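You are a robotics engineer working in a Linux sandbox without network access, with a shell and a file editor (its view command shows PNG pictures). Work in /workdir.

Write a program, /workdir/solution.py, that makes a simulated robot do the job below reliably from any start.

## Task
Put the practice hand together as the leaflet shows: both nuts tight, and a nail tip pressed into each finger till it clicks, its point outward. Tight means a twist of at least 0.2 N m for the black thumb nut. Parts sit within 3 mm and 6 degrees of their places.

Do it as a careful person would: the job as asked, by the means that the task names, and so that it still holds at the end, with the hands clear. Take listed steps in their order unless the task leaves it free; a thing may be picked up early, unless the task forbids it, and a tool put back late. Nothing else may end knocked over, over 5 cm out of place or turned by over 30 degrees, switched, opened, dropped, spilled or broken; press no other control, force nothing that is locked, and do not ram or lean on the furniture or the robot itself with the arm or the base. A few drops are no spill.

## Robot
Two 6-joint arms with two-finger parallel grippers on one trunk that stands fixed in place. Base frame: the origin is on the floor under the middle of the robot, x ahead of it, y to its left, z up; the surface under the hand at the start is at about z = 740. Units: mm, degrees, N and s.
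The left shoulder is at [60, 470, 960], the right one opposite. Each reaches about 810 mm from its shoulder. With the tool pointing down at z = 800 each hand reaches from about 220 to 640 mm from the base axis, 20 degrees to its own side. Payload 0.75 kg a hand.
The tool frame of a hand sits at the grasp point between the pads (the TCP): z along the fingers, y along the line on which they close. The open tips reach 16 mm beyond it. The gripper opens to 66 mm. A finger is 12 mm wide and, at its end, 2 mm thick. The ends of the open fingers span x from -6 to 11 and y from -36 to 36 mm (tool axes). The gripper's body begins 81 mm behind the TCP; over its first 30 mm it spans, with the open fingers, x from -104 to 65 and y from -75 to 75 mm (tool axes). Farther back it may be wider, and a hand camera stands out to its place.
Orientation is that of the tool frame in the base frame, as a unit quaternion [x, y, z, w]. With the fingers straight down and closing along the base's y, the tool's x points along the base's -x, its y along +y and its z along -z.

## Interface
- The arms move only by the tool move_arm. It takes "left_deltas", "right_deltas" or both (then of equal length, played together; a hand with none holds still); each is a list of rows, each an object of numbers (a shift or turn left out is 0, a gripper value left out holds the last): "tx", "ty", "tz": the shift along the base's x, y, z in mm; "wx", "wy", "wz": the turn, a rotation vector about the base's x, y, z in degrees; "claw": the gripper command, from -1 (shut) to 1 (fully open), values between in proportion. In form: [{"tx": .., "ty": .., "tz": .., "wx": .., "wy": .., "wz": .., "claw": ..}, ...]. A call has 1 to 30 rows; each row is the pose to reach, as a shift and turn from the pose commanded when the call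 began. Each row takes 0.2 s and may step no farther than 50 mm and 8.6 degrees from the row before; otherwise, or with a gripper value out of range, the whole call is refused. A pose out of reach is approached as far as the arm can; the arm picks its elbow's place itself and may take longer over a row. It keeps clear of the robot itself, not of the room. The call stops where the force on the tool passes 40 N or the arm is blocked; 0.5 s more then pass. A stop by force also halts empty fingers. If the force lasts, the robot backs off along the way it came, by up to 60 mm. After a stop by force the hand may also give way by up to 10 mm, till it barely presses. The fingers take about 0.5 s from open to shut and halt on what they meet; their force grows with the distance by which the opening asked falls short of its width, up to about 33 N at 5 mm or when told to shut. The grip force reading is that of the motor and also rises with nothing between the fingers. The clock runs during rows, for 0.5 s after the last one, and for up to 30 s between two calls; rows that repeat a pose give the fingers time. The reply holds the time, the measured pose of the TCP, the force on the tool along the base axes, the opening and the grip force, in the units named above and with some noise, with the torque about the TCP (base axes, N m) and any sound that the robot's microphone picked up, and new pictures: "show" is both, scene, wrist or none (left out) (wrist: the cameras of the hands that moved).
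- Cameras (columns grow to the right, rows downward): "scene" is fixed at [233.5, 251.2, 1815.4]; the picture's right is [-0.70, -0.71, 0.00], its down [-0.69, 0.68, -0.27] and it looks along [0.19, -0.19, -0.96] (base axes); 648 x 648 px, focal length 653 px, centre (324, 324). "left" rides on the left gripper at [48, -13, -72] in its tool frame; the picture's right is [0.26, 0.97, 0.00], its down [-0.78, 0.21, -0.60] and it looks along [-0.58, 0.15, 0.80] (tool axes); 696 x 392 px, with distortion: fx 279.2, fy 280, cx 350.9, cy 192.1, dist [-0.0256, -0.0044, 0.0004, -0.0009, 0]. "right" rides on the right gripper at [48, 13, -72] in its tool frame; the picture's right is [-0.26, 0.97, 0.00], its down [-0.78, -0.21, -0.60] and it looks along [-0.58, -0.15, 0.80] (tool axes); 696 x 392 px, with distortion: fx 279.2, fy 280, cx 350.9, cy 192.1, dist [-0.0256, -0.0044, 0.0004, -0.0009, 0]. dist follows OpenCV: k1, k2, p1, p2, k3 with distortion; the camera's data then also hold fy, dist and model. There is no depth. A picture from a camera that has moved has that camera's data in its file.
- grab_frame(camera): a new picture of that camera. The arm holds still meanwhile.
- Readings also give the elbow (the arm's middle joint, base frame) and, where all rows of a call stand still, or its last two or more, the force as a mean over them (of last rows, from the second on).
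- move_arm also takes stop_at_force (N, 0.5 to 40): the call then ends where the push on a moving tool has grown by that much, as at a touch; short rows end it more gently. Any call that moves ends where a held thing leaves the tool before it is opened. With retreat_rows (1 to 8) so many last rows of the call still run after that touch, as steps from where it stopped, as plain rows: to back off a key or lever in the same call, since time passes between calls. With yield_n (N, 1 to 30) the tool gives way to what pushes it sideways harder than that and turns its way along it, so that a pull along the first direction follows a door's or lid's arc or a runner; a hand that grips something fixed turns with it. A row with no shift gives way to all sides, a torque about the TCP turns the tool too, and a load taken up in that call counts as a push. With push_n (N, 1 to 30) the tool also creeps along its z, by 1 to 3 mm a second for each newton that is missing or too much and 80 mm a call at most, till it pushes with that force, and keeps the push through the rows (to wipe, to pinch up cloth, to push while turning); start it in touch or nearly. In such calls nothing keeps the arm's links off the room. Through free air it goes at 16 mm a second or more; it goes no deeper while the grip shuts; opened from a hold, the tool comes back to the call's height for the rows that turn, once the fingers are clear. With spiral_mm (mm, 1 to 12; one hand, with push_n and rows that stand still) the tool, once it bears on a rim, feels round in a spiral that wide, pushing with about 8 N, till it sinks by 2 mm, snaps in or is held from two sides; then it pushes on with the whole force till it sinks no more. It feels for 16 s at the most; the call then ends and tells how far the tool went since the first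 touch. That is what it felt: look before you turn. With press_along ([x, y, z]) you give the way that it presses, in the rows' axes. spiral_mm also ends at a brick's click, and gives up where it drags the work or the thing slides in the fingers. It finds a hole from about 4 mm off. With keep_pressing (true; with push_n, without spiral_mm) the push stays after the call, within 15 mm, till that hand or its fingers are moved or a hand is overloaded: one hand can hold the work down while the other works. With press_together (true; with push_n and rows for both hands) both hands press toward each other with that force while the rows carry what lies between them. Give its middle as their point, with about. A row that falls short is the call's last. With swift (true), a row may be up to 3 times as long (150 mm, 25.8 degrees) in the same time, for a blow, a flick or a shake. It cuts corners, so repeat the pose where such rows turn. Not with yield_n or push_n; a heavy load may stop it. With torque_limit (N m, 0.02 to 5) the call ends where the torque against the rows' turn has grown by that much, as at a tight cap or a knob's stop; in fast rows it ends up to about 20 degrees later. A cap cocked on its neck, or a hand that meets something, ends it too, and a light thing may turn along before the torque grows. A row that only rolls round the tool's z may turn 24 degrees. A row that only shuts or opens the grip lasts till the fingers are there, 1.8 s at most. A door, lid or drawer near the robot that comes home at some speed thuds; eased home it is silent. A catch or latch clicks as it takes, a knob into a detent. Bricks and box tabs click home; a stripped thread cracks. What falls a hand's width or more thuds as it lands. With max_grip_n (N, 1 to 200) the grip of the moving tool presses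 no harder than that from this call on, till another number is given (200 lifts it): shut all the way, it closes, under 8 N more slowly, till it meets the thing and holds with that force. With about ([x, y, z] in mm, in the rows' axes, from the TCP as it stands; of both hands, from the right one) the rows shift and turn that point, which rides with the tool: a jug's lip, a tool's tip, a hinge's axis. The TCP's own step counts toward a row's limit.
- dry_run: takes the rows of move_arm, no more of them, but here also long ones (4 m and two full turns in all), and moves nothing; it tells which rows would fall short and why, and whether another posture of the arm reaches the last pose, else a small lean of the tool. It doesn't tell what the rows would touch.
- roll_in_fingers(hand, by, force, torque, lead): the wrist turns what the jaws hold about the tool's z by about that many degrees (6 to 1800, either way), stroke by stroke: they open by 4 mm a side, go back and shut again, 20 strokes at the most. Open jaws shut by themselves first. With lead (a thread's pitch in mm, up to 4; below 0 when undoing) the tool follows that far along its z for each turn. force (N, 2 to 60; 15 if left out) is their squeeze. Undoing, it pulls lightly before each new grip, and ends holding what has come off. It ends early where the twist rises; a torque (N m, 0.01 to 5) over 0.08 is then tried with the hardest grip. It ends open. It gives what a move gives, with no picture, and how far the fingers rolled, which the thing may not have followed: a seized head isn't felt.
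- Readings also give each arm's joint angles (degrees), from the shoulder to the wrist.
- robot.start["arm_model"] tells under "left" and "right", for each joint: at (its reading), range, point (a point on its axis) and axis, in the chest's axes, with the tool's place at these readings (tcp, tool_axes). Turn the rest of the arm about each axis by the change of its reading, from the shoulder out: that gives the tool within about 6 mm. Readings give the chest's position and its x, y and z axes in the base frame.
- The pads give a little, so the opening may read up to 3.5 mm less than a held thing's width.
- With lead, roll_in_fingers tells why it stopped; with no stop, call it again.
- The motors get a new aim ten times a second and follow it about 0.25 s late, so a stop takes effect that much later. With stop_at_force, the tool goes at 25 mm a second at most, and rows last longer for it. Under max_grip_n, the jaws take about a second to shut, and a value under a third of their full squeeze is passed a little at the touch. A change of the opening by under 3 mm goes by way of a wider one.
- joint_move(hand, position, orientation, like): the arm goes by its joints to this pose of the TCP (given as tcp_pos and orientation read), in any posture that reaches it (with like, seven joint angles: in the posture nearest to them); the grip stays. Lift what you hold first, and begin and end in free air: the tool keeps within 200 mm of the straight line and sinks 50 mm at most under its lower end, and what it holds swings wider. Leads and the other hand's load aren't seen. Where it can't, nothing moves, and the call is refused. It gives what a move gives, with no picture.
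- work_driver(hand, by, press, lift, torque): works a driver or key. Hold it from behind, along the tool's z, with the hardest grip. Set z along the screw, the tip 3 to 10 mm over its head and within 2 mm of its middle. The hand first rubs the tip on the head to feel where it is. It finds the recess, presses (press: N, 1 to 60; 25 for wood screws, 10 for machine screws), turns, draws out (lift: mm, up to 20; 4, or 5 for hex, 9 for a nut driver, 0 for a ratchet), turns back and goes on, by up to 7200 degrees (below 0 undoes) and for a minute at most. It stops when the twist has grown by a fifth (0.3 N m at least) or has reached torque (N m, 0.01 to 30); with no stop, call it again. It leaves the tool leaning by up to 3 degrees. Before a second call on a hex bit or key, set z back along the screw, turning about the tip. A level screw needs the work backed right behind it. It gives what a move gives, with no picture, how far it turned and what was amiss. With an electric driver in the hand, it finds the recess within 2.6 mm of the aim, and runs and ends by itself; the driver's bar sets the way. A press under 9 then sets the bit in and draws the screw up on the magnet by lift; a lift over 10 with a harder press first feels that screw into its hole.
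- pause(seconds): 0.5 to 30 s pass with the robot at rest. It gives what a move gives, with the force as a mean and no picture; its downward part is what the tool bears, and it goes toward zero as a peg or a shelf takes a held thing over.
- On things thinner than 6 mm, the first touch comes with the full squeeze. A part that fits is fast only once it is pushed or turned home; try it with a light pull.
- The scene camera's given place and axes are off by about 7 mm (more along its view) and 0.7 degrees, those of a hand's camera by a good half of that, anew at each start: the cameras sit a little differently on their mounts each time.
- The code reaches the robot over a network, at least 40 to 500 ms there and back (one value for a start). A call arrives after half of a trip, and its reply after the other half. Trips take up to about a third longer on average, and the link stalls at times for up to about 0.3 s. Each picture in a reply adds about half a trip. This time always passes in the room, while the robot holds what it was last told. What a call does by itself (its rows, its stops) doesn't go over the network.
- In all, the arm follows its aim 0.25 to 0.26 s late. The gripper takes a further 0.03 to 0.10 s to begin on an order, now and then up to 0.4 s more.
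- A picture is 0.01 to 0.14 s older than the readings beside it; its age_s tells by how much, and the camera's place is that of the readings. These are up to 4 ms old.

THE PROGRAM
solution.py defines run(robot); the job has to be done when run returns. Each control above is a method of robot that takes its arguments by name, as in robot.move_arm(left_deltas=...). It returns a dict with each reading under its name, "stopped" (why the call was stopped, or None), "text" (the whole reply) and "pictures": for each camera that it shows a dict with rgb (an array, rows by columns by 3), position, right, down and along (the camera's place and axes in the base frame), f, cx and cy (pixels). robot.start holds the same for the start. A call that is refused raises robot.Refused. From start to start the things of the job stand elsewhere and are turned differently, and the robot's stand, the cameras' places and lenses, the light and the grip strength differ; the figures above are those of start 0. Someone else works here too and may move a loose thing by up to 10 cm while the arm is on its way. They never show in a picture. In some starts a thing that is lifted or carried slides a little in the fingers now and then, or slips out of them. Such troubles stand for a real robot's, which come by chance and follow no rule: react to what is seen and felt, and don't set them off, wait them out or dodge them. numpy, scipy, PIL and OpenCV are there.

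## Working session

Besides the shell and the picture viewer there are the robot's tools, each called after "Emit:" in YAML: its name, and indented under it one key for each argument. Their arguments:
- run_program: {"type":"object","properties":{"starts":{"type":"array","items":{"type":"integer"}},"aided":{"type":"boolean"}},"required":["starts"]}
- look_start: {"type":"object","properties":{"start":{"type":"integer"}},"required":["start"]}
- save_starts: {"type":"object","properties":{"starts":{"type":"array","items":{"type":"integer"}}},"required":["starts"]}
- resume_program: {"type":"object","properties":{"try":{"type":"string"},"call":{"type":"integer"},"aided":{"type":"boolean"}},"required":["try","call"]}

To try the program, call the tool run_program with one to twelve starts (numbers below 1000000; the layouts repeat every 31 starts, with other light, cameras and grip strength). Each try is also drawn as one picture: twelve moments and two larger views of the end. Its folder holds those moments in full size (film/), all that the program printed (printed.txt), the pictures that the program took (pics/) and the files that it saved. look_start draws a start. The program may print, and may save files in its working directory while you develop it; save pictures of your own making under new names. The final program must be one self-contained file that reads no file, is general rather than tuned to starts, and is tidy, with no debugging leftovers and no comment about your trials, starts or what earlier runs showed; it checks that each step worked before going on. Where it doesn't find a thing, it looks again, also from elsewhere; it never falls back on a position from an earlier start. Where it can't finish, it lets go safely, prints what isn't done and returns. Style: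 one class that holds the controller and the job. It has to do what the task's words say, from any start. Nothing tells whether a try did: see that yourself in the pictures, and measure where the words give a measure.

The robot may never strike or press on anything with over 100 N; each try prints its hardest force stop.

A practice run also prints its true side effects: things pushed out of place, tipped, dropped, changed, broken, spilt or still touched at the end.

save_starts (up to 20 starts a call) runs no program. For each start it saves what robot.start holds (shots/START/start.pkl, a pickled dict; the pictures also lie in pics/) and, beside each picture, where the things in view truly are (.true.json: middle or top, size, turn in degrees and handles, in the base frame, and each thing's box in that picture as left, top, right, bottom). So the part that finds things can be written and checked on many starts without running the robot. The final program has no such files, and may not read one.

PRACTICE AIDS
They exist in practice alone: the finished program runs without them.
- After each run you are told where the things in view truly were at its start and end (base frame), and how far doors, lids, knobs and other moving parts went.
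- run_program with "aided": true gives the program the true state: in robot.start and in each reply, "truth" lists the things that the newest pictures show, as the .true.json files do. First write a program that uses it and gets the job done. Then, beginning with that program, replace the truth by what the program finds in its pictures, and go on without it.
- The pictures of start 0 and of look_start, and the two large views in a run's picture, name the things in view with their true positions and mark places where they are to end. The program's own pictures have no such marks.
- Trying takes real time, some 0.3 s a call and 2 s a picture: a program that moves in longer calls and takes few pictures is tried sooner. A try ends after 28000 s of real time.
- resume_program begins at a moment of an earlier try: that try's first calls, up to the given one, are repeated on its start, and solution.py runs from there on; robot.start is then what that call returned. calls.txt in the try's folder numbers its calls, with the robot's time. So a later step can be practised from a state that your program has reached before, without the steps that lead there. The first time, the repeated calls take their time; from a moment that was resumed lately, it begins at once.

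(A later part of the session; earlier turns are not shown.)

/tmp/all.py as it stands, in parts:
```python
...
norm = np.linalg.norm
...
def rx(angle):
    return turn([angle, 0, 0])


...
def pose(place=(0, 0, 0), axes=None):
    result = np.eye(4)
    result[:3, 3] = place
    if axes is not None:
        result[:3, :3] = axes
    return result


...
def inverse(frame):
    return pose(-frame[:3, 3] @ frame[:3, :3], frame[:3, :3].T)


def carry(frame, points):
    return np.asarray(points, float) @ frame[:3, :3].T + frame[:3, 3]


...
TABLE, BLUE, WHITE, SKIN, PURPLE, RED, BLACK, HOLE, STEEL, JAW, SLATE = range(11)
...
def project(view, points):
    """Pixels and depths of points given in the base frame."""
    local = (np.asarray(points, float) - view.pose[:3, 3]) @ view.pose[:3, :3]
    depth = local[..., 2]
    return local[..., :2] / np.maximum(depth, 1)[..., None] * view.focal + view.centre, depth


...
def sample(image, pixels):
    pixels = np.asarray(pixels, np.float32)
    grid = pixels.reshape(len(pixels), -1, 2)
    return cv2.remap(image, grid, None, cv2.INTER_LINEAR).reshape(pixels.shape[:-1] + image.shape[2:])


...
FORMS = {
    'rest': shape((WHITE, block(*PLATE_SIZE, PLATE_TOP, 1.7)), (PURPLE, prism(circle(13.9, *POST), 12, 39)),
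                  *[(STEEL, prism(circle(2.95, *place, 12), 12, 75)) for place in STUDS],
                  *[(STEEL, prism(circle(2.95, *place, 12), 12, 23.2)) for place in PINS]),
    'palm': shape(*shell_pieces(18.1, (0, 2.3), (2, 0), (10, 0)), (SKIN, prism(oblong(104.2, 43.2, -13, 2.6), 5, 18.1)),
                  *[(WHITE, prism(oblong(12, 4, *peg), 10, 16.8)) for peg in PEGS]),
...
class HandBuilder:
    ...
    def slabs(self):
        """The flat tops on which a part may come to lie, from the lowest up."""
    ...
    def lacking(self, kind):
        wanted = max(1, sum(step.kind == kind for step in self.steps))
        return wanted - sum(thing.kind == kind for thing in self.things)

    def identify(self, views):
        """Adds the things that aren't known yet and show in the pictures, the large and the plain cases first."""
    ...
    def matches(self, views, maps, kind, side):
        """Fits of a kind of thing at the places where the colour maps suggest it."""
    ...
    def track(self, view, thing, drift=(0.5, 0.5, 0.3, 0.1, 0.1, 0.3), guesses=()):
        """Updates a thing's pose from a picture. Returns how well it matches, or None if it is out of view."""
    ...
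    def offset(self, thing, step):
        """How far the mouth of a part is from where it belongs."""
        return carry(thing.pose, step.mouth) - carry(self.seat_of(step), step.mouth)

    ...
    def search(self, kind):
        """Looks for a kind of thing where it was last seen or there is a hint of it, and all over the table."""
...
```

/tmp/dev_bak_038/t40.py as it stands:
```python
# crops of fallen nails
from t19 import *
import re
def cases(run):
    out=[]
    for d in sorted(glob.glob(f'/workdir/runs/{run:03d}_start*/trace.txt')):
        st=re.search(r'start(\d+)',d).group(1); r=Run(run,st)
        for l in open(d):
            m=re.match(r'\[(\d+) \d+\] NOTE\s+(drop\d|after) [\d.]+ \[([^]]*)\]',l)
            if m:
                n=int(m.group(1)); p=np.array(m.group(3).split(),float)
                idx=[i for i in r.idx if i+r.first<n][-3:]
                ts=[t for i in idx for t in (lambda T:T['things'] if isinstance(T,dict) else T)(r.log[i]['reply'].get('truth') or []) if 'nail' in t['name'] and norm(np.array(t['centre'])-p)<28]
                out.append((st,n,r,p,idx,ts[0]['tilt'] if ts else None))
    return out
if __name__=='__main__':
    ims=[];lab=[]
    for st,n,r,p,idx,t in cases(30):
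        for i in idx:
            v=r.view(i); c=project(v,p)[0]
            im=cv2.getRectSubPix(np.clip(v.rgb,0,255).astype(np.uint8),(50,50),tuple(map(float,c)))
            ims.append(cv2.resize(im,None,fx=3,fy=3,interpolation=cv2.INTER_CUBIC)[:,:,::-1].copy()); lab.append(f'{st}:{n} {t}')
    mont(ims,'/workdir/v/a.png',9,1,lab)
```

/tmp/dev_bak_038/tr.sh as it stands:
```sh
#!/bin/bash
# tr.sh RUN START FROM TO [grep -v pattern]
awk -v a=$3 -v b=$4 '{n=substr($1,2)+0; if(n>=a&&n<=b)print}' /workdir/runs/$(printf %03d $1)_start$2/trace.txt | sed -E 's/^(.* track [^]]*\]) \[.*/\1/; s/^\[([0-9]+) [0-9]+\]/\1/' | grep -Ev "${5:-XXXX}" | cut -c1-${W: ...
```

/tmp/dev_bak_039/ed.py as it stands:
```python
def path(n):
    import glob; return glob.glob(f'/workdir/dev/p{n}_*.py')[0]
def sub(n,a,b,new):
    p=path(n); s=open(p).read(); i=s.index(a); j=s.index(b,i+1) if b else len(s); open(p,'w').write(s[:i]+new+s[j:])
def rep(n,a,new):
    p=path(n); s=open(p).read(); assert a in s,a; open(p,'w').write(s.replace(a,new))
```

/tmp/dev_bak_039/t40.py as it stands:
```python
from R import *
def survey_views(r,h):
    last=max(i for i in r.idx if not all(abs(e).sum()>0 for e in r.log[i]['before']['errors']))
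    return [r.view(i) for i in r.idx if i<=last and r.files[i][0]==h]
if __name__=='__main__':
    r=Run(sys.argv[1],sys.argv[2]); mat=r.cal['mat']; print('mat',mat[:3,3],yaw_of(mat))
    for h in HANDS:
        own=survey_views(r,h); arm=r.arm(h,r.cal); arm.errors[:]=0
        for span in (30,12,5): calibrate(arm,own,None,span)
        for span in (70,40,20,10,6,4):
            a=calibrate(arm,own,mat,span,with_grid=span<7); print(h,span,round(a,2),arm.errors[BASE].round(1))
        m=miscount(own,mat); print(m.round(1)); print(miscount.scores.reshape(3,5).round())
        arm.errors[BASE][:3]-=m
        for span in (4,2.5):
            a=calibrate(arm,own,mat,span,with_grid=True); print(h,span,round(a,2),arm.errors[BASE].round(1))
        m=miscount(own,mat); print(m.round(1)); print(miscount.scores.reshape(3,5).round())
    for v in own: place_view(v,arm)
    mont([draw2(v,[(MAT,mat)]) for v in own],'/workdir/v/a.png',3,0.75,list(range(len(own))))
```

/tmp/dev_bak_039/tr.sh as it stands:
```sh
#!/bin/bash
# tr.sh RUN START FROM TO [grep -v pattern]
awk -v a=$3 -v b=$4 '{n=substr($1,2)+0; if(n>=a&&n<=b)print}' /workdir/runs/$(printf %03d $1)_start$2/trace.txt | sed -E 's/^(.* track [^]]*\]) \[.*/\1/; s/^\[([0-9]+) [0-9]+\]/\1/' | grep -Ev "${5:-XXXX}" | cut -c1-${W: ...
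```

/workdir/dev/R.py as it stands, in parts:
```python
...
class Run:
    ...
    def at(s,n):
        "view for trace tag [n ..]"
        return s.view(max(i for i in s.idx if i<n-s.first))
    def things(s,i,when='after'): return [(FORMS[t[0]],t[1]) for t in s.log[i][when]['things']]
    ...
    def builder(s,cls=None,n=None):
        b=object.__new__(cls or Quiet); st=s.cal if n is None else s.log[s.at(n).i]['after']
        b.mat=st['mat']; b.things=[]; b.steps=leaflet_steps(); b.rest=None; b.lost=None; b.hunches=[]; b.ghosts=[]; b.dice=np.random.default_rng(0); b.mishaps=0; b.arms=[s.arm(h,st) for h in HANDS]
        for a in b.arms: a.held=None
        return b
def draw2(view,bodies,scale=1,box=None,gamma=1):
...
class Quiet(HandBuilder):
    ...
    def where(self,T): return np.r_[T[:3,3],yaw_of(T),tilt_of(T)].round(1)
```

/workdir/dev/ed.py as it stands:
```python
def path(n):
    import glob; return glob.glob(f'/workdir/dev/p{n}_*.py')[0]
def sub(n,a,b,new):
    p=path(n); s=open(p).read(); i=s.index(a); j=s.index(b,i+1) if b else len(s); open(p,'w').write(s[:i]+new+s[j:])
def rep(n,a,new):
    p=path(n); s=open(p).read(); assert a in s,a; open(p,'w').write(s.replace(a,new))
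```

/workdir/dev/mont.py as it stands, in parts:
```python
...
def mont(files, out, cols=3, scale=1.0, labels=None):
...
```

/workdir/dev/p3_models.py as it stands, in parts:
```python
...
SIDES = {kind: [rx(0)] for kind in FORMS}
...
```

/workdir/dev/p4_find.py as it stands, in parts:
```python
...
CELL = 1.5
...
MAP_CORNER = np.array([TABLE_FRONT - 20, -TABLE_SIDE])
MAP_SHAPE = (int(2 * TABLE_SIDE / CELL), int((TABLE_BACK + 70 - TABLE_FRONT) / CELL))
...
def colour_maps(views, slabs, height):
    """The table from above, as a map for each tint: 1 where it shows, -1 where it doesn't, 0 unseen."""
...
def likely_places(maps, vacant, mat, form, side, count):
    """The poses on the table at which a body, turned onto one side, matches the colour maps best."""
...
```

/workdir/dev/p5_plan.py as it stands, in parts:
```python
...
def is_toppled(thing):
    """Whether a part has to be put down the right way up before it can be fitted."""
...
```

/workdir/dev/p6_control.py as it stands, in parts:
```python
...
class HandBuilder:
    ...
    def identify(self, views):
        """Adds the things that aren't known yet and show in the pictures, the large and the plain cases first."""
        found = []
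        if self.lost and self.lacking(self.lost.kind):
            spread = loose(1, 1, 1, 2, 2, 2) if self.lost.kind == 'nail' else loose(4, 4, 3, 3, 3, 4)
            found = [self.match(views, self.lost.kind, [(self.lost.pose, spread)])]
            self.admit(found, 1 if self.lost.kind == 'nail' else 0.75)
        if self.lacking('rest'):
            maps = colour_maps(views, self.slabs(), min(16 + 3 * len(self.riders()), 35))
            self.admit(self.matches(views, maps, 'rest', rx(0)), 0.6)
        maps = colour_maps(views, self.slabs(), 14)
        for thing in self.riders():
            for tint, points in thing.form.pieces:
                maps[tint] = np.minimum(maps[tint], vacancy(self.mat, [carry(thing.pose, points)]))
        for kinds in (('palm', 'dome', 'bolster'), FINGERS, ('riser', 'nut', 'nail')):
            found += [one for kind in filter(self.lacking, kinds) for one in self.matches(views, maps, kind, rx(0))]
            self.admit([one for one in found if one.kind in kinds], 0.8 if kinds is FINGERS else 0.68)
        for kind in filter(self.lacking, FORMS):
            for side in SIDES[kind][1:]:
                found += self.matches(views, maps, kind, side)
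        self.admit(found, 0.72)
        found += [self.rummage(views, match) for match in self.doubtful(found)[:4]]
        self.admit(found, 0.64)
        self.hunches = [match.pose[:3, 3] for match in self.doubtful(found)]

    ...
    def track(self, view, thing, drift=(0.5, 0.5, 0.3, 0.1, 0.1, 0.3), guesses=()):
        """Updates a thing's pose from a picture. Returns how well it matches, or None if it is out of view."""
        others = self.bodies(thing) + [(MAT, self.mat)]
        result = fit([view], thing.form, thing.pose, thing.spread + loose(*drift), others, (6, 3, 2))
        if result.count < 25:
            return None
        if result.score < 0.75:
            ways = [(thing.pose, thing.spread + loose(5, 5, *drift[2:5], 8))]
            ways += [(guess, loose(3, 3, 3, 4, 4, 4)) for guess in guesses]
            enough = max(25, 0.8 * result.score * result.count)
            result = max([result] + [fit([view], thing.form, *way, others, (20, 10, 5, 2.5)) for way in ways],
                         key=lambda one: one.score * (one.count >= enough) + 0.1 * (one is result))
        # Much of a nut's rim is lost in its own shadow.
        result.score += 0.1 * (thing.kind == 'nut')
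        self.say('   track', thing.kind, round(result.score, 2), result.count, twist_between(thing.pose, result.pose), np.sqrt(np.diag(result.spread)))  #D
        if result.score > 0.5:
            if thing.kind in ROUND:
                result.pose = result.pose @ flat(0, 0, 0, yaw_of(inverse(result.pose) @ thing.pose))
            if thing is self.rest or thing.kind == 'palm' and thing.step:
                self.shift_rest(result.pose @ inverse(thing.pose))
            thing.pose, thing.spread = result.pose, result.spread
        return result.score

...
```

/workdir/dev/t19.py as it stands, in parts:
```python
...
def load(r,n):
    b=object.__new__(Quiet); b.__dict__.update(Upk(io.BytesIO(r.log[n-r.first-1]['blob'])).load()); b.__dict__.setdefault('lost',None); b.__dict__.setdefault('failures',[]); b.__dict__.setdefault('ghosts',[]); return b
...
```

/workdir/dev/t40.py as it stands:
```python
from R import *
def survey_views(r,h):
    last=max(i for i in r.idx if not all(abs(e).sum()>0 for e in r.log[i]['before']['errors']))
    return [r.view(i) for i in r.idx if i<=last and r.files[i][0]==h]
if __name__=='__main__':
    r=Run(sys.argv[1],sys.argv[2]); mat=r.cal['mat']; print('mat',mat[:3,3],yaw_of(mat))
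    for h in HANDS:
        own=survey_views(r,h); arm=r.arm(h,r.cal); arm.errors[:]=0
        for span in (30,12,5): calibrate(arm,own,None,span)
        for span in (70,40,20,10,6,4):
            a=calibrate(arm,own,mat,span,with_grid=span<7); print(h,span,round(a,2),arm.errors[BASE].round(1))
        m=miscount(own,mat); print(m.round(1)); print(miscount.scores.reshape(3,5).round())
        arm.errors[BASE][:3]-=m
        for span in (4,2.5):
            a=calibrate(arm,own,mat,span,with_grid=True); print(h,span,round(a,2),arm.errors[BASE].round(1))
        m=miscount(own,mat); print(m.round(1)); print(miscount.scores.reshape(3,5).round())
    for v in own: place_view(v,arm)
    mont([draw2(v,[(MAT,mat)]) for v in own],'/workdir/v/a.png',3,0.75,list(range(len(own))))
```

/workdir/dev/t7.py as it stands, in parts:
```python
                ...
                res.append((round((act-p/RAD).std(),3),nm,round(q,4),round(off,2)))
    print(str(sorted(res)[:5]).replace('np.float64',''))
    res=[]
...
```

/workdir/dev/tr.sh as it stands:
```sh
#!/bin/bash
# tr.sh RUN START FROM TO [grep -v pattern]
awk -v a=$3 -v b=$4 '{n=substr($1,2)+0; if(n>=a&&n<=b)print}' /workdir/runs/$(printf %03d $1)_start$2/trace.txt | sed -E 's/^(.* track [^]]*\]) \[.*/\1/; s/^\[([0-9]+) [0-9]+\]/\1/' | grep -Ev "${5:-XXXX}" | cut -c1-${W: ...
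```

```bash
cd /workdir/dev; f(){ sed -E 's/^(.* track [^]]*\]) \[.*/\1/' | cut -c1-135; }; grep "found riser\|MOVE ~riser" ../runs/041_start419/trace.txt | f; echo; bash tr.sh 41 415 195 207 | tail -6;  bash tr.sh 41 415 252 300 'approach|crept' | head -16; python3 - <<'EOF'
from R import *
r=Run(41,415); ns=[i+1 for i in r.idx if 195<i<262]; print(ns)
ims=[draw2(r.at(n),[t for t in r.things(r.at(n).i) if t[0] is FORMS['bolster']],1,(100,0,622,294)) for n in (216,218,226,240,242,252)]
mont(ims,'/workdir/v/a.png',3,1,[216,218,226,240,242,252])
EOF
```

```text
[57 119] found riser 0.87 [618.4 41. 739.8 -1.2 0.] 1.0
[69 184] found riser 0.64 [718.8 -289.3 754.1 -66.8 87.1] 1.0
[218 482] found riser 0.89 [273.1 221.1 740.4 -1.6 0.1] 1.0

197 final 0.99 [-0.26 0.14 0.31 0.02 -0.21 0.]
197 MOVE bolster 1.4 left [0. 0. 14.] [0. 25. 0.] [422.7 -56.9 757.7 162.8 0.1] 
200 track bolster 0.99 118 [0.13 -0.57 -1.06 -0.37 0.86 -0.21]
204 approach [2. -0.9 -8.3] [1. -0.8 -1.8] [0.1 0.5 -0.7] [-0.3 0.1 -0.1]
205 closed 47.3 32.4 [-0.74 1.92 -0.94 0.16 0.5 0.22]
207 TROUBLE the bolster slipped out of the jaws
252 track bolster 0.62 122 [-0.1 -0.17 -0.24 -0.39 0.89 0.21]
257 closed 27.0 32.8 [-0.11 0.25 -0.26 -0.05 -0.08 0.01]
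260 track bolster 0.89 101 [-0.37 -0.36 -1.12 0.54 -0.23 -0.47]
266 track bolster 0.93 144 [1.57 5.98 0.26 1.49 -0.79 1.65]
266 MOVE bolster 2.1 left [45. 0. 14.] [0. 10. 0.] [422.7 -56.9 757.7 162.8 0.1] 
268 track bolster 0.97 124 [-1.19 -0.02 -1.24 -0.95 1.33 0.23]
274 closed 47.6 33.3 [-0.31 -0.2 -0.11 0.18 0.08 -0.01]
278 track bolster 0.97 94 [-0.44 0.12 -0.61 0.47 0.12 -0.01]
278 track rest 0.96 33 [-0.3 0.69 0.05 0. -0.01 -0.07]
285 enter [-0.09 -0.21 11.8] [-3.6 6.8 1.7]
286 press 3 [-0.09 -0.21 11.8] -> [-1.32 1.12 6.6] [1.6 -2.3 1.4] 47.6
288 track bolster 0.97 95 [-0.08 -0. -0.05 -0.17 -0.1 0.04]
288 in [-0.7 0.84 1.43] [0.09 0.08 -0.11] [5.9 -11.4 -3.6] 47.6
289 press 3 [-0.7 0.84 1.43] -> [-0.04 0.52 -0.05] [0. 1.5 2.6] 47.6
289 seated [-0.04 0.52 -0.05]
294 track rest 0.98 105 [-0.24 -0.21 -0.22 0.02 -0.1 -0.14]
[197, 200, 212, 214, 216, 218, 226, 230, 232, 234, 236, 238, 240, 242, 246, 248, 250, 252, 260]
```

View /workdir/v/a.png

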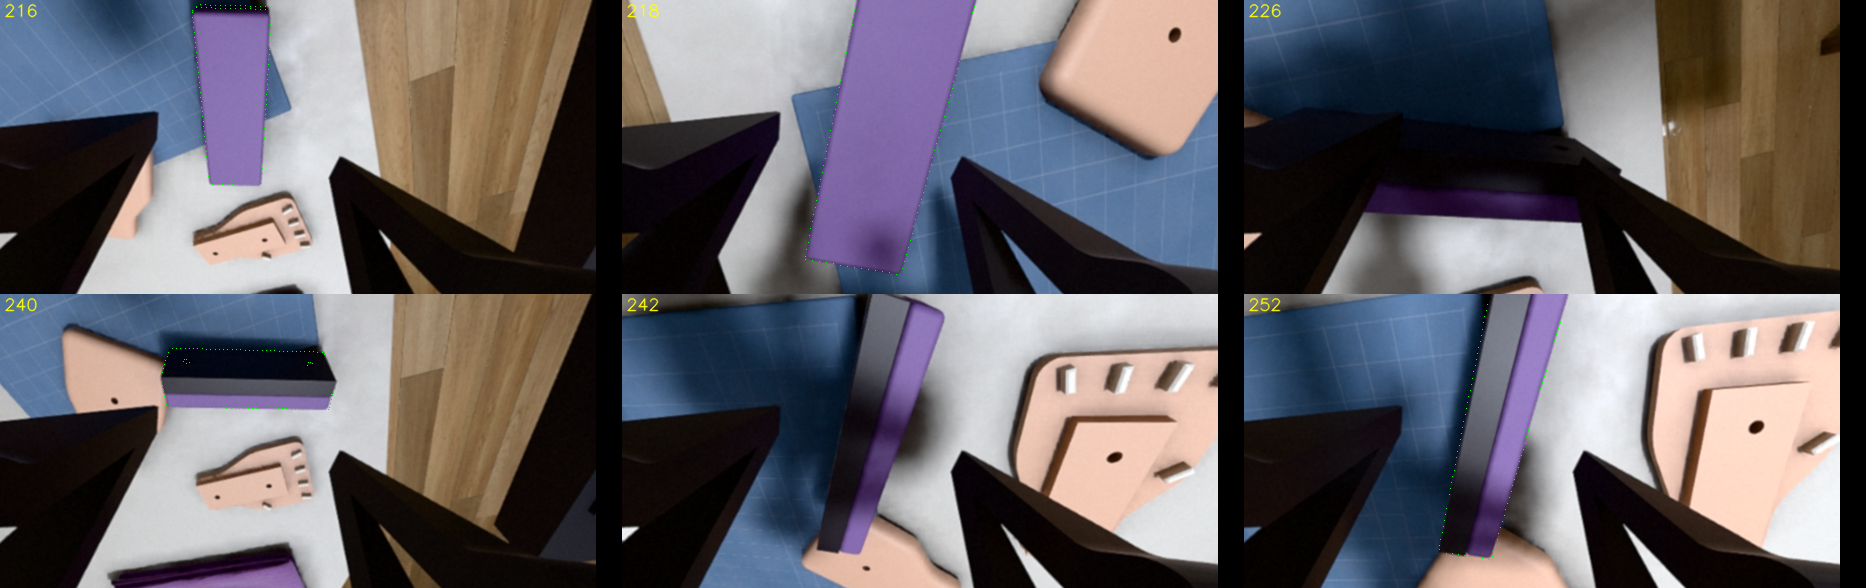

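```bash
cd /workdir/dev; bash tr.sh 41 419 50 175 'approach|crept|track|closed|calibrated|press|found (nail|thumb|.*finger|nut)' | head -24; sed -n '/def search/,/def fetch_rest/p' p8_skills.py; sed -n '/^def colour_maps/,/^def best_views/p' p4_find.py; python3 - <<'EOF'
from t40 import *
r=Run(41,419); vs=survey_views(r,'left'); p=np.array([304,184,754.])+r.cal['mat'][:3,3]*[1,1,0]-[458,-30,0]
ims=[]
for v in vs:
    q,d=project(v,p[None]); x,y=q[0].astype(int)
    if d[0]>0 and sample(v.clear,q)[0]>0.5: ims.append(draw2(v,[],3,(max(x-45,0),max(y-45,0),max(x-45,0)+90,max(y-45,0)+90)))
mont(ims,'/workdir/v/a.png',6,1,list(range(len(ims)))); print(p)
EOF
```

```text
57 found rest 0.95 [373.7 -33.9 746.1 -3.3 0.2] 0.99
57 found dome 0.97 [515.2 284.5 746.2 179.2 0.2] 0.99
57 found palm 0.9 [530.6 148.3 746.3 -7.3 0.2] 0.99
57 found bolster 0.81 [327.8 329.3 746.1 174.1 0.2] 1.0
57 found riser 0.87 [618.4 41. 739.8 -1.2 0.] 1.0
69 found riser 0.64 [718.8 -289.3 754.1 -66.8 87.1] 1.0
69 DRAG [374. -34. -3.] 7.9 [362. -14. -81.] 0.7
69 MOVE ~palm 0.2 left [0. 2.6 12.5] [0. -10. 0.] [558.3 464. 740. -0.7 0.] relay
86 DRAG [374. -34. -3.] 7.9 [362. -14. -81.] 0.7
86 MOVE rest 0.2 left [-93 10 24] 10 [393.3 47.9 745.8 -37.2 0.2]
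101 dragged 0.95 [1.24 3.95 4.03]
101 DRAG [395. 52. -33.] 75.8 [362. -4. -91.] 0.5
101 MOVE rest 0.1 left [-2 -70 24] 7 [341.1 98.9 746. -54.9 0.]
116 dragged 0.98 [-2.13 4.31 -1.01]
116 DRAG [339. 103. -56.] 45.4 [362. -4. -91.] 0.5
116 MOVE rest 0.1 left [-93 10 24] 2 [358.1 87.6 746.1 -59.9 0.1]
131 dragged 0.95 [6.2 -3.12 -3.69]
131 DRAG [364. 84. -64.] 39.0 [362. -4. -91.] 0.5
131 MOVE rest 1.8 left [82 60 16] 9 [362.6 2.2 746.2 -92.1 0.1]
147 dragged 0.95 [1.49 -1.89 1.38]
147 DRAG [364. 0. -91.] 0.6 [362. -4. -91.] 0.5
147 MOVE rear riser 3.5 left [0. 0. 8.] [-48. 13. 143.] [375.2 93.1 757.8 -120.7 0.] 
165 enter [1.88 -1.31 64.04] [-2.8 3.3 1.9]
169 in [-0.44 0.28 56.15] [-0.58 0.79 0.29] [-1. 1.1 1.7] 26.4
    def search(self, kind):
        """Looks for a kind of thing where it was last seen or there is a hint of it, and all over the table."""
        visited = []
        nearer, farther = sorted(self.arms, key=lambda one: one.parked)
        for surveyor in [None, None, nearer, None, farther, None, None, None]:
            hunches = [point for point in self.hunches if all(norm(point - other) > 40 for other in visited)]
            if not self.lacking(kind):
                break
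            if surveyor:
                self.identify(self.survey(surveyor))
            elif hunches:
                arm = min(self.arms, key=lambda one: norm(one.shoulder - hunches[0]) + 60 * one.parked)
                heading = bearing(hunches[0] - arm.shoulder)
                visited.append(hunches[0])
                self.identify([self.look_at(arm, hunches[0], distance, heading + change, lean=lean)
                               for distance, change, lean in (NAIL_CLOSE_UPS if kind == 'nail' else CLOSE_UPS)])
            self.hunches = self.hunches[:2] + hunches[:2]

    def spares(self, kind):
        """The things of a kind that aren't built in yet."""
        self.search(kind)
        spares = [thing for thing in self.things if thing.kind == kind and not thing.step]
        if not spares:
            raise RuntimeError(f'no {kind} is to be found')
        return spares

    def fetch_rest(self):
def colour_maps(views, slabs, height):
    """The table from above, as a map for each tint: 1 where it shows, -1 where it doesn't, 0 unseen."""
    mat = slabs[0][0]
    cells = np.stack(np.meshgrid(*map(np.arange, MAP_SHAPE[::-1])), axis=-1) * CELL + MAP_CORNER
    points = carry(mat, np.dstack([cells, np.zeros(MAP_SHAPE)]))
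    points[..., 2] = cv2.blur(ground_under(slabs, points), (15, 15)) + height
    maps, total = {}, np.full(MAP_SHAPE, 3e-4, np.float32)
    for view in views:
        pixels, depth = project(view, points)
        sight = points - view.pose[:3, 3]
        floor = cells[..., 0] - sight @ mat[:3, 0] * height / sight[..., 2] < TABLE_FRONT
        seen = (sample(view.clear, pixels) > 0.99) & (depth > 30)
        weight = (seen * (-sight[..., 2] / norm(sight, axis=2)) ** 16 * (200 / sight[..., 2]) ** 4).astype(np.float32)
        rgb = sample(view.rgb, pixels)
        classes = colour_classes(rgb)
        classes[SKIN] *= ~floor
        light = rgb.max(axis=2) + 5
        neutral = 1 - classes[BLUE] - classes[PURPLE] - classes[RED]
        for tint, (brushes, limits) in DARK_PATCHES.items():
            around = np.min([cv2.morphologyEx(light, cv2.MORPH_CLOSE, np.uint8(brush)) for brush in brushes], axis=0)
            classes[tint] = np.interp(1 - light / around, limits, (0, 1)) * (1 if tint == HOLE else neutral)
        classes[SLATE] = classes[WHITE] * np.maximum(classes[SLATE], np.interp(light, (100, 130), (1, 0)))
        classes[WHITE] *= 1 - classes[BLACK]
        for tint, share in classes.items():
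            maps[tint] = maps.get(tint, 0) + weight * (2 * share - 1)
        total += weight
    return {tint: (votes / total).astype(np.float32) for tint, votes in maps.items()}


def vacancy(mat, outlines):
    """A map of the table that is 0 within the outlines of sets of points, and 1 elsewhere."""
    vacant = np.ones(MAP_SHAPE, np.uint8)
    for points in outlines:
        corners = (carry(inverse(mat), points)[:, :2] - MAP_CORNER) / CELL
        cv2.fillConvexPoly(vacant, cv2.convexHull(corners.round().astype(np.int32)), 0)
    return vacant


def stencils(form, axes, cell):
    """Weights over a body seen from above, for each tint. They sum to one on a perfect match."""
    half = int((norm(form.points @ axes[:2].T, axis=1).max() + 9) / cell)
    canvas = np.zeros((2 * half + 1, 2 * half + 1), np.uint8)
    for tint, points in sorted(form.pieces, key=lambda piece: (piece[1] @ axes[2]).max()):
        corners = ((points @ axes[:2].T / cell + half) * 16).round().astype(np.int32)
        cv2.fillConvexPoly(canvas, cv2.convexHull(corners), int(tint), shift=4)
    masks = {tint: canvas == tint for tint in set(form.tints) - {STEEL}}
    weights = {tint: mask / np.sqrt(mask.sum()) for tint, mask in masks.items() if mask.any()}
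    ring = (cv2.dilate(canvas, np.ones((7, 7), np.uint8)) > 0) & (canvas == 0)
    if form is FORMS['riser'] and axes[2, 2] > 0.9:
        weights[HOLE] *= 2.5
    elif form is FORMS['riser'] and axes[2, 0] > 0.9:
        # On a white ground only the shade round a lying riser shows; one of its two like sides is sought by that.
        halo = cv2.GaussianBlur(np.float32(ring), (0, 0), 2)
        weights = {STEEL: halo - halo.mean() / 2}
    else:
        weights[max(masks, key=lambda tint: masks[tint].sum())] -= ring / np.sqrt(ring.sum())
    total = sum(abs(weight).sum() for weight in weights.values())
    return {tint: (weight / total).astype(np.float32) for tint, weight in weights.items()}


def likely_places(maps, vacant, mat, form, side, count):
    """The poses on the table at which a body, turned onto one side, matches the colour maps best."""
    round_outline = any(form is FORMS[kind] for kind in ROUND) and abs(side[2, 2]) > 0.9
    coarse = 1 + int(form.radius / 65)
    maps = {tint: np.ascontiguousarray(cv2.blur(maps[tint], (coarse | 1,) * 2)[::coarse, ::coarse]) for tint in maps}
    best, heading = 0, 0
    for yaw in range(0, 360, 360 if round_outline else 6 if form.radius > 25 else 15):
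        score = sum(cv2.filter2D(maps[tint], -1, weights, borderType=cv2.BORDER_CONSTANT)
                    for tint, weights in stencils(form, rz(yaw) @ side, CELL * coarse).items())
        best, heading = np.maximum(best, score), np.where(score > best, yaw, heading)
    places, best = [], best * vacant[::coarse, ::coarse]
    while len(places) < count and best.max() > 0.24:
        row, column = np.unravel_index(best.argmax(), best.shape)
        spot = np.array([column, row]) * CELL * coarse + MAP_CORNER
        places.append(mat @ pose([*spot, 0], rz(heading[row, column]) @ side))
        cv2.circle(best, (int(column), int(row)), 13, 0, -1)
    return places


def lookalikes(kind, side):
    """Turns after which a part on this side looks much the same from above, each with how far it then seems raised."""
    upright, middle = side[2, 2] > 0.9, FORMS[kind].middle
    if kind == 'nail' and upright:
        ways = [(axes, 0) for axes in (NOSE_DOWN, *map(rx, (45, -45, 90, -90)))] + [(ry(-4) @ rx(180), 1.6)]
        return [(end @ pose(axes=axes), rise) for end in (pose(), flat(9, 0, 0, 180)) for axes, rise in ways]
    spins = {'nut': (0, 180), 'nail': range(0, 360, 30), 'riser': (0,) if upright else (0, 45, 90, 135)}
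    return [(pose(middle, rx(angle)) @ pose(-middle), 0) for angle in spins.get(kind, (0,))]


def hub_shows(views, frame):
    """Whether a nut that lies flat has its hub up: the hub is then lighter than the disc round it."""
    top = carry(frame, FORMS['nut'].middle) + FORMS['nut'].half * UP
    inner, outer = ([np.median(sample(view.rgb, project(view, top + prism(ring, 0))[0])) + 1 for view in views]
                    for ring in (circle(5.7), circle(9.3)))
    return 2 * sum(np.divide(inner, outer) > 1.1) > len(views)


def settled(form, slabs, frame):
    """The pose near a given one in which a body lies as low as the ground lets it."""
    points = carry(frame, form.samples)
    centre = (points.mean(axis=0) + carry(frame, form.middle)) / 2
    rise, *slope = linprog([1, 0, 0], -np.c_[np.ones(len(points)), (points - centre)[:, :2]],
                           points[:, 2] - ground_under(slabs, points), bounds=[(None, None)] + [(-0.5, 0.5)] * 2).x
    return pose(centre + rise * UP, turn(np.cross([*slope, 0], UP) / RAD)) @ shifted(frame, -centre)


def lying_poses(form, slabs, frame):
    """The ways in which a body may lie here, flat or tipped over a slab's edge, each with its spread."""
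    points = carry(frame, form.points)
    grounds = np.unique(ground_under(slabs, points))
    sway = np.interp(tilt_of(frame), (0, 20, 160, 180), (0.3, 8, 8, 2))
    rocking = (0.15, 3, 3) if form is FORMS['nail'] else (0.5, sway, sway)
    ways = [(shifted(frame, UP * (ground - points[:, 2].min())), loose(6, 6, *rocking, 6))
            for ground in grounds[[0, -1]]]
    if grounds[-1] > MAT_TOP + 2 * PLATE_TOP:
        return [(shifted(frame, UP * (ground - points[:, 2].min() - 2)), loose(6, 6, 4, 10, 10, 6))
                for ground in np.unique(grounds // 4 * 4 + 2)]
    if len(grounds) == 1:
        return ways[:1]
    top, size = next(slab for slab in slabs if slab[0][2, 3] == grounds[-1])
    middle, drop = carry(frame, form.middle), np.ptp(grounds)
    local = carry(inverse(top), middle)[:2]
    axis = np.argmax(abs(local) - size / 2)
    outward = top[:3, axis] * np.sign(local[axis])
    overhang = abs(local[axis]) - size[axis] / 2
    extent = ((points - middle) @ outward).max()
    ways = [way for way, possible in zip(ways, (overhang > extent - 6, overhang < 0.2 * extent + 4)) if possible]
    for lying in {max(extent + overhang + change, 1.5 * drop) for change in ((-6, 0) if extent < 25 else (0,))}:
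        if lying > 0.6 * extent:
            axes = turn(np.cross(UP, outward) * np.arcsin(drop / lying) / RAD)
            tipped = pose(middle, axes) @ shifted(frame, -middle)
            lowest = carry(tipped, form.points)[:, 2].min()
            ways.append((shifted(tipped, UP * (grounds[0] - lowest)), loose(6, 6, 1.2, 6, 6, 6)))
    return ways + [(settled(form, slabs, frame), loose(6, 6, 1.2, 6, 6, 6))]


def best_views(views, form, frame, count):
[298.01 179.28 754.  ]
```

View /workdir/v/a.png

```text
read_image /workdir/v/a.png failed: ret.returncode=1, ret.stderr=b'convert: the picture is 12258x753 pixels; each side may be at most 4096\n'
```

```bash
cd /workdir/dev; grep -n "def draw" -A6 V.py | head -9; cat > t42.py <<'EOF'
from t40 import *
r=Run(41,419); vs=survey_views(r,'left')+survey_views(r,'right'); p=np.array([300,179,754.])
b=r.builder(); b.say=lambda *a:0
om=b.matches
def mm(views,maps,kind,side):
    f=om(views,maps,kind,side)
    if kind=='riser':
        print('side',side[2,:3].round(1),[(round(m.score,2),*b.where(m.pose)[[0,1,4]].round()) for m in f]); b.f=getattr(b,'f',[])+f
    return f
b.matches=mm
b.identify(vs); print(np.round(b.hunches[:5]))
near=[m for m in b.f if norm(m.pose[:2,3]-p[:2])<20]; best=max(near,key=lambda m:m.score) if near else None
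ims=[]
for v in vs:
    q,d=project(v,p[None]); x,y=q[0].astype(int)
    if d[0]>0 and sample(v.clear,q)[0]>0.5: ims.append(draw2(v,[(best.form,best.pose)] if best else [],3,(min(max(x-45,0),606),min(max(y-45,0),302),90,90)))
mont(ims,'/workdir/v/a.png',6,1,list(range(len(ims))))
EOF
python3 t42.py | sed 's/np.float64//g'
```

```text
6:def draw(view,items,scale=1,box=None,gamma=1):
7-    im=img(view)
8-    if gamma!=1: im=(255*(im/255)**gamma).astype(np.uint8)
9-    o=np.zeros(2)
10-    if box is not None:
11-        x0,y0,w,h=map(int,box); o=np.array([x0,y0]); im=cv2.warpAffine(im,np.float32([[1,0,-x0],[0,1,-y0]]),(w,h))
12-    im=cv2.resize(im,None,fx=scale,fy=scale,interpolation=cv2.INTER_CUBIC)
side [0. 0. 1.] [((0.85), (618.0), (41.0), (0.0)), ((0.2), (273.0), (-35.0), (0.0)), ((0.25), (448.0), (-88.0), (0.0)), ((0.32), (348.0), (-39.0), (0.0)), ((0.18), (440.0), (-656.0), (0.0)), ((0.4), (713.0), (-304.0), (0.0)), ((0.15), (494.0), (574.0), (0.0)), ((0.24), (467.0), (20.0), (0.0))]
side [-1.  0.  0.] [((0.19), (289.0), (283.0), (94.0)), ((0.24), (332.0), (-109.0), (95.0)), ((0.17), (288.0), (-149.0), (88.0)), ((0.12), (393.0), (-125.0), (93.0)), ((0.22), (279.0), (-292.0), (84.0))]
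side [1. 0. 0.] [((0.11), (239.0), (-278.0), (93.0)), ((0.07), (230.0), (-258.0), (86.0)), ((0.09), (425.0), (613.0), (97.0)), ((0.21), (233.0), (-305.0), (88.0)), ((0.04), (433.0), (604.0), (84.0))]
[[ 713. -304.  740.]
 [ 713. -304.  740.]
 [ 348.  -39.  758.]
 [ 348.  -39.  758.]
 [ 448.  -88.  758.]]
```

View /workdir/v/a.png

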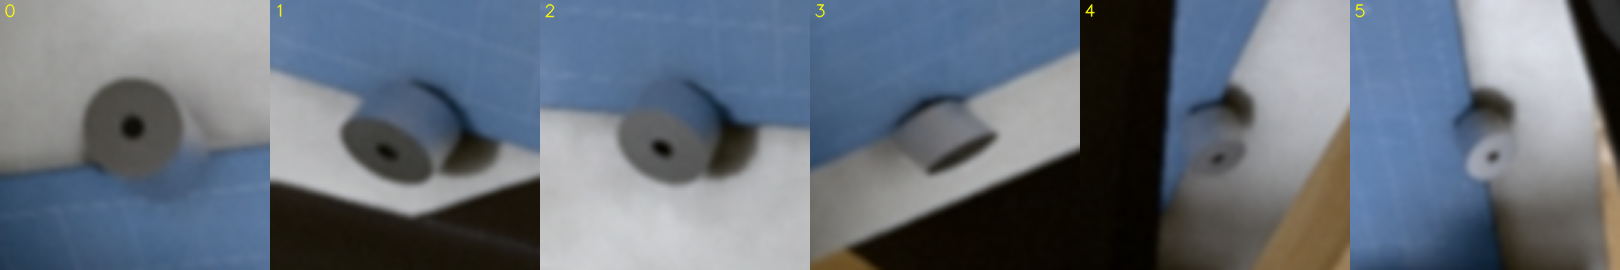

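```bash
cd /workdir/dev; sed -n 8,10p p4_find.py; grep -n "'riser': \|'nut': " -A1 p3_models.py | head; grep -n "LEAFLET_FOOT =" -A1 p3_models.py; cat > t43.py <<'EOF'
from t40 import *
r=Run(41,419); vs=survey_views(r,'left')+survey_views(r,'right'); p=np.array([300,179,754.])
b=r.builder(); maps=colour_maps(vs,b.slabs(),14)
for k in ('riser','nut'):
    for side in SIDES[k]:
        print(k,[tuple(x[:2,3].round().tolist()) for x in likely_places(maps,np.ones(MAP_SHAPE),b.mat,FORMS[k],side,12)])
c=((carry(inverse(b.mat),p)[:2]-MAP_CORNER)/CELL).astype(int)
ims=[cv2.resize(np.uint8(127+127*maps[t][c[1]-30:c[1]+30,c[0]-30:c[0]+30])[...,None].repeat(3,2),(294,294)) for t in (WHITE,BLACK,SLATE,HOLE)]
v=r.at(69); ims.append(draw2(v,[t for t in r.things(v.i) if t[0] is FORMS['riser']],1,(200,0,294,294)))
mont(ims,'/workdir/v/a.png',5,1,['white','black','slate','hole','ghost'])
EOF
python3 t43.py
```

```text
DARK_PATCHES = {HOLE: ([np.ones((11, 1)), np.ones((1, 11)), np.eye(9), np.eye(9)[::-1]], (0.25, 0.45)),
                BLACK: ([np.ones((27, 27))], (0.3, 0.5)), STEEL: ([np.ones((15, 15))], (0.04, 0.14)),
                SLATE: ([np.ones((51, 51))], (0.08, 0.2))}
97:    'riser': disc_shape(WHITE, (14.05, 0, 18)),
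98:    'nut': disc_shape(BLACK, (12.75, 4.1, 13), (7.5, 0, 4.5)),
99-    'nail': nail_shape(),
--
109:SYMMETRY = {'riser': 15, 'nut': 15, 'bolster': 180}
110-
9:LEAFLET_FOOT = [(x, y, 0) for x in (205, 400) for y in (-235, 365)]
10-PLATE_SIZE, PLATE_TOP = np.array([241.7, 179.6]), 12
riser [(612.0, -155.0), (618.0, 42.0), (266.0, -44.0), (453.0, -81.0), (492.0, -570.0), (459.0, 18.0), (320.0, -441.0), (711.0, 87.0), (350.0, -46.0), (445.0, -649.0), (712.0, -305.0), (489.0, 570.0)]
riser [(447.0, -222.0), (479.0, -329.0), (289.0, 283.0), (340.0, -123.0), (477.0, -131.0), (599.0, -168.0), (452.0, -202.0), (490.0, -116.0), (476.0, -309.0), (289.0, -149.0), (482.0, 39.0), (393.0, -126.0)]
riser [(490.0, -530.0), (470.0, -534.0), (281.0, -314.0), (684.0, -31.0), (232.0, -279.0), (279.0, -334.0), (621.0, -212.0), (231.0, -259.0), (482.0, -551.0), (690.0, -136.0), (413.0, 602.0), (230.0, -303.0)]
nut [(341.0, -178.0), (273.0, -317.0), (296.0, 179.0), (269.0, 304.0)]
nut [(334.0, -178.0), (281.0, -319.0), (264.0, -329.0), (277.0, 307.0), (293.0, 295.0), (304.0, 178.0), (353.0, -180.0), (247.0, 58.0), (289.0, -133.0), (257.0, 304.0), (296.0, 314.0), (265.0, -131.0)]
nut [(296.0, 310.0), (352.0, -178.0), (331.0, -178.0), (274.0, -306.0), (274.0, 307.0), (289.0, -133.0), (273.0, -336.0), (233.0, 59.0), (265.0, -132.0), (279.0, -116.0), (242.0, -432.0), (287.0, 182.0)]
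```

View /workdir/v/a.png

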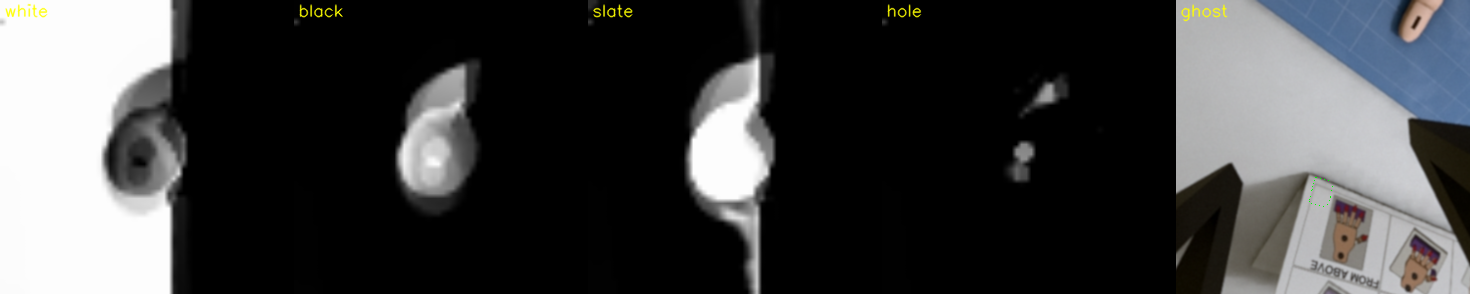

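```bash
cd /workdir/dev; python3 t32.py 41 38 > /tmp/before.txt; python3 - <<'EOF'
from ed import *
rep(6,'''                found += self.matches(views, maps, kind, side)
''','''                found += self.matches(views, maps, kind, side)
        if self.lacking('riser'):
            # A riser that is tipped away from the light shows as a dark disc.
            found += self.matches(views, {**maps, WHITE: maps[SLATE]}, 'riser', rx(0))
''')
rep(3,'for y in (-235, 365)]','for y in (-300, 365)]')
rep(6,'''        # Much of a nut's rim is lost in its own shadow.
        result.score += 0.1 * (thing.kind == 'nut')
''','''        # Much of a black rim is lost in its own shadow.
        result.score += 0.1 * (thing.kind == 'nut' or thing.kind == 'bolster' and is_toppled(thing))
''')
EOF
python3 t32.py 41 38 > /tmp/after.txt; cat /tmp/after.txt; diff /tmp/before.txt /tmp/after.txt; grep -n "def is_toppled" -A8 p5_plan.py
python3 - <<'EOF'
from R import *
import re,io
class U(pickle.Unpickler):
    def persistent_load(s,k): return FORMS[k]
    def find_class(s,m,n): return globals()[n] if n in('Record',) else super().find_class(m,n)
for f in sorted(glob.glob('/workdir/runs/041*/trace.txt')):
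    st=re.search(r'start(\d+)',f).group(1); r=Run(41,st); out=[]
    for l in open(f):
        if 'NOTE nut' in l:
            n=int(l[1:].split()[0]); v=r.at(n); b=object.__new__(Quiet); b.__dict__.update(U(io.BytesIO(r.log[v.i-1]['blob'])).load()); b.say=lambda *a:0
            step=[s for s in b.steps if s.kind=='nut' and s.part][-1]; o=[]
            for k in range(3):
                b.track(v,step.part,(0.3,0.3,4,.1,.1,.1)); o.append(round(float(b.offset(step.part,step)[2]),1))
            out.append(o)
    print(st,out)
EOF
```

```text
Still running in the background as job /tmp/bash_jobs.1000/4b037b432721 (pid 17324).
```

```bash
cat /tmp/bash_jobs.1000/4b037b432721/stdout /tmp/bash_jobs.1000/4b037b432721/stderr | cut -c1-140
```

```text
41:375 nai99?[ 417. -266.] nai99?[ 416. -316.] RISER
41:378 nai99?[ 415. -281.] nai96?[ 415. -331.] nut79 nut73 
41:403 nai96?[ 422. -277.] nai95?[ 423. -327.] 
41:408 nai99?[ 410. -328.] nai98?[ 410. -378.] nut97/38 
41:414 nai98?[ 418. -275.] nai97?[ 418. -325.] nut79 
41:415 nai99?[ 482. -346.] nai98?[ 484. -396.] 
41:416 nai97?[ 415. -323.] nai96?[ 415. -273.] 
41:417 nai99?[ 406. -334.] nai97?[ 406. -384.] ris87/20 
41:419 nai98?[ 404. -334.] nai97?[ 403. -384.] nut78 ris89/27 
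41:423 nai99?[ 425. -277.] nai97?[ 425. -327.] 
41:426 nai98?[ 408. -282.] nai94?[ 408. -332.] 
41:440 bol74 nai99?[ 413. -282.] nai98?[ 413. -332.] nut79 
38:315 res92?[519. -68.] bol94?[344. 236.] dom91?[522. 308.] pal85?[530. 127.] lon97?[ 582. -434.] med94?[ 576. -208.] med94?[ 535. -316.] t
38:327 res93?[471. -14.] dom96/4?[546. 387.] pal84?[505. 218.] sho97?[ 619. -425.] med97?[ 505. -322.] thu95?[ 540. -186.] med95?[ 539. -128
38:328 nai99?[ 465. -334.] nai98?[ 465. -384.] 
38:331 nai98?[ 422. -353.] nai95?[ 422. -403.] 
38:332 bol78 nai99?[ 407. -272.] nai99?[ 407. -322.] 
38:334 nai99?[ 431. -345.] nai99?[ 431. -295.] nut97/41 ris91/22 
38:335 thu91/21 nai99?[ 429. -335.] nai99?[ 430. -284.] 
38:336 bol76 nai100?[ 416. -328.] nai99?[ 416. -378.] 
38:337 nai98?[ 416. -285.] nai98?[ 416. -335.] 
38:338 nai98?[ 465. -318.] nai96?[ 465. -368.] 
38:339 bol80 nai99?[ 508. -266.] nai97?[ 507. -316.] 
38:340 nai99?[ 407. -268.] nai96?[ 406. -318.] ris94/24 
9c9
< 41:419 nai98?[ 404. -334.] nai97?[ 403. -384.] nut78 RISER
---
> 41:419 nai98?[ 404. -334.] nai97?[ 403. -384.] nut78 ris89/27 
18c18
< 38:334 nai99?[ 431. -345.] nai99?[ 431. -295.] nut97/41 RISER
---
> 38:334 nai99?[ 431. -345.] nai99?[ 431. -295.] nut97/41 ris91/22 
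136:def is_toppled(thing):
137-    """Whether a part has to be put down the right way up before it can be fitted."""
138-    if thing.kind == 'nail':
139-        tilt, height = tilt_of(thing.pose), thing.pose[2, 3] - MAT_TOP
140-        nose_down, on_holder = abs(tilt - 20.5) < 5, tilt < 15 and abs(height - 12) < 2
141-        return abs(thing.pose[2, 1]) > 0.26 or height > 30 or not (nose_down or on_holder)
142-    return abs(thing.pose[2, 1]) > 0.7 or thing.pose[2, 2] < 0 if thing.kind in RIMS else tilt_of(thing.pose) > 55
143-
144-
375 [[1.1, 0.9, 0.9], [3.6, 2.2, 1.7], [0.9, 0.9, 0.9]]
378 [[1.1, 1.0, 1.0], [3.6, 1.9, 1.3], [-0.0, 0.2, 0.3]]
403 [[0.5, 0.3, 0.3], [2.3, 1.2, 0.7]]
408 [[0.8, 0.7, 0.6], [2.9, 1.6, 1.1]]
414 [[1.1, 0.9, 0.8], [1.0, 0.8, 0.8]]
415 [[0.1, -0.0, -0.0], [2.8, 1.4, 0.9]]
416 [[2.9, 1.7, 1.3], [2.2, 1.2, 0.9]]
417 [[0.9, 0.8, 0.7], [0.5, 0.3, 0.3]]
419 [[1.6, 0.5, 0.0], [0.1, -0.1, -0.1]]
423 [[1.7, 0.9, 0.6], [1.6, 0.7, 0.4]]
426 [[1.4, 1.0, 0.8], [1.5, 0.9, 0.7]]
440 [[0.5, 0.5, 0.5], [0.0, -0.1, -0.2]]
```

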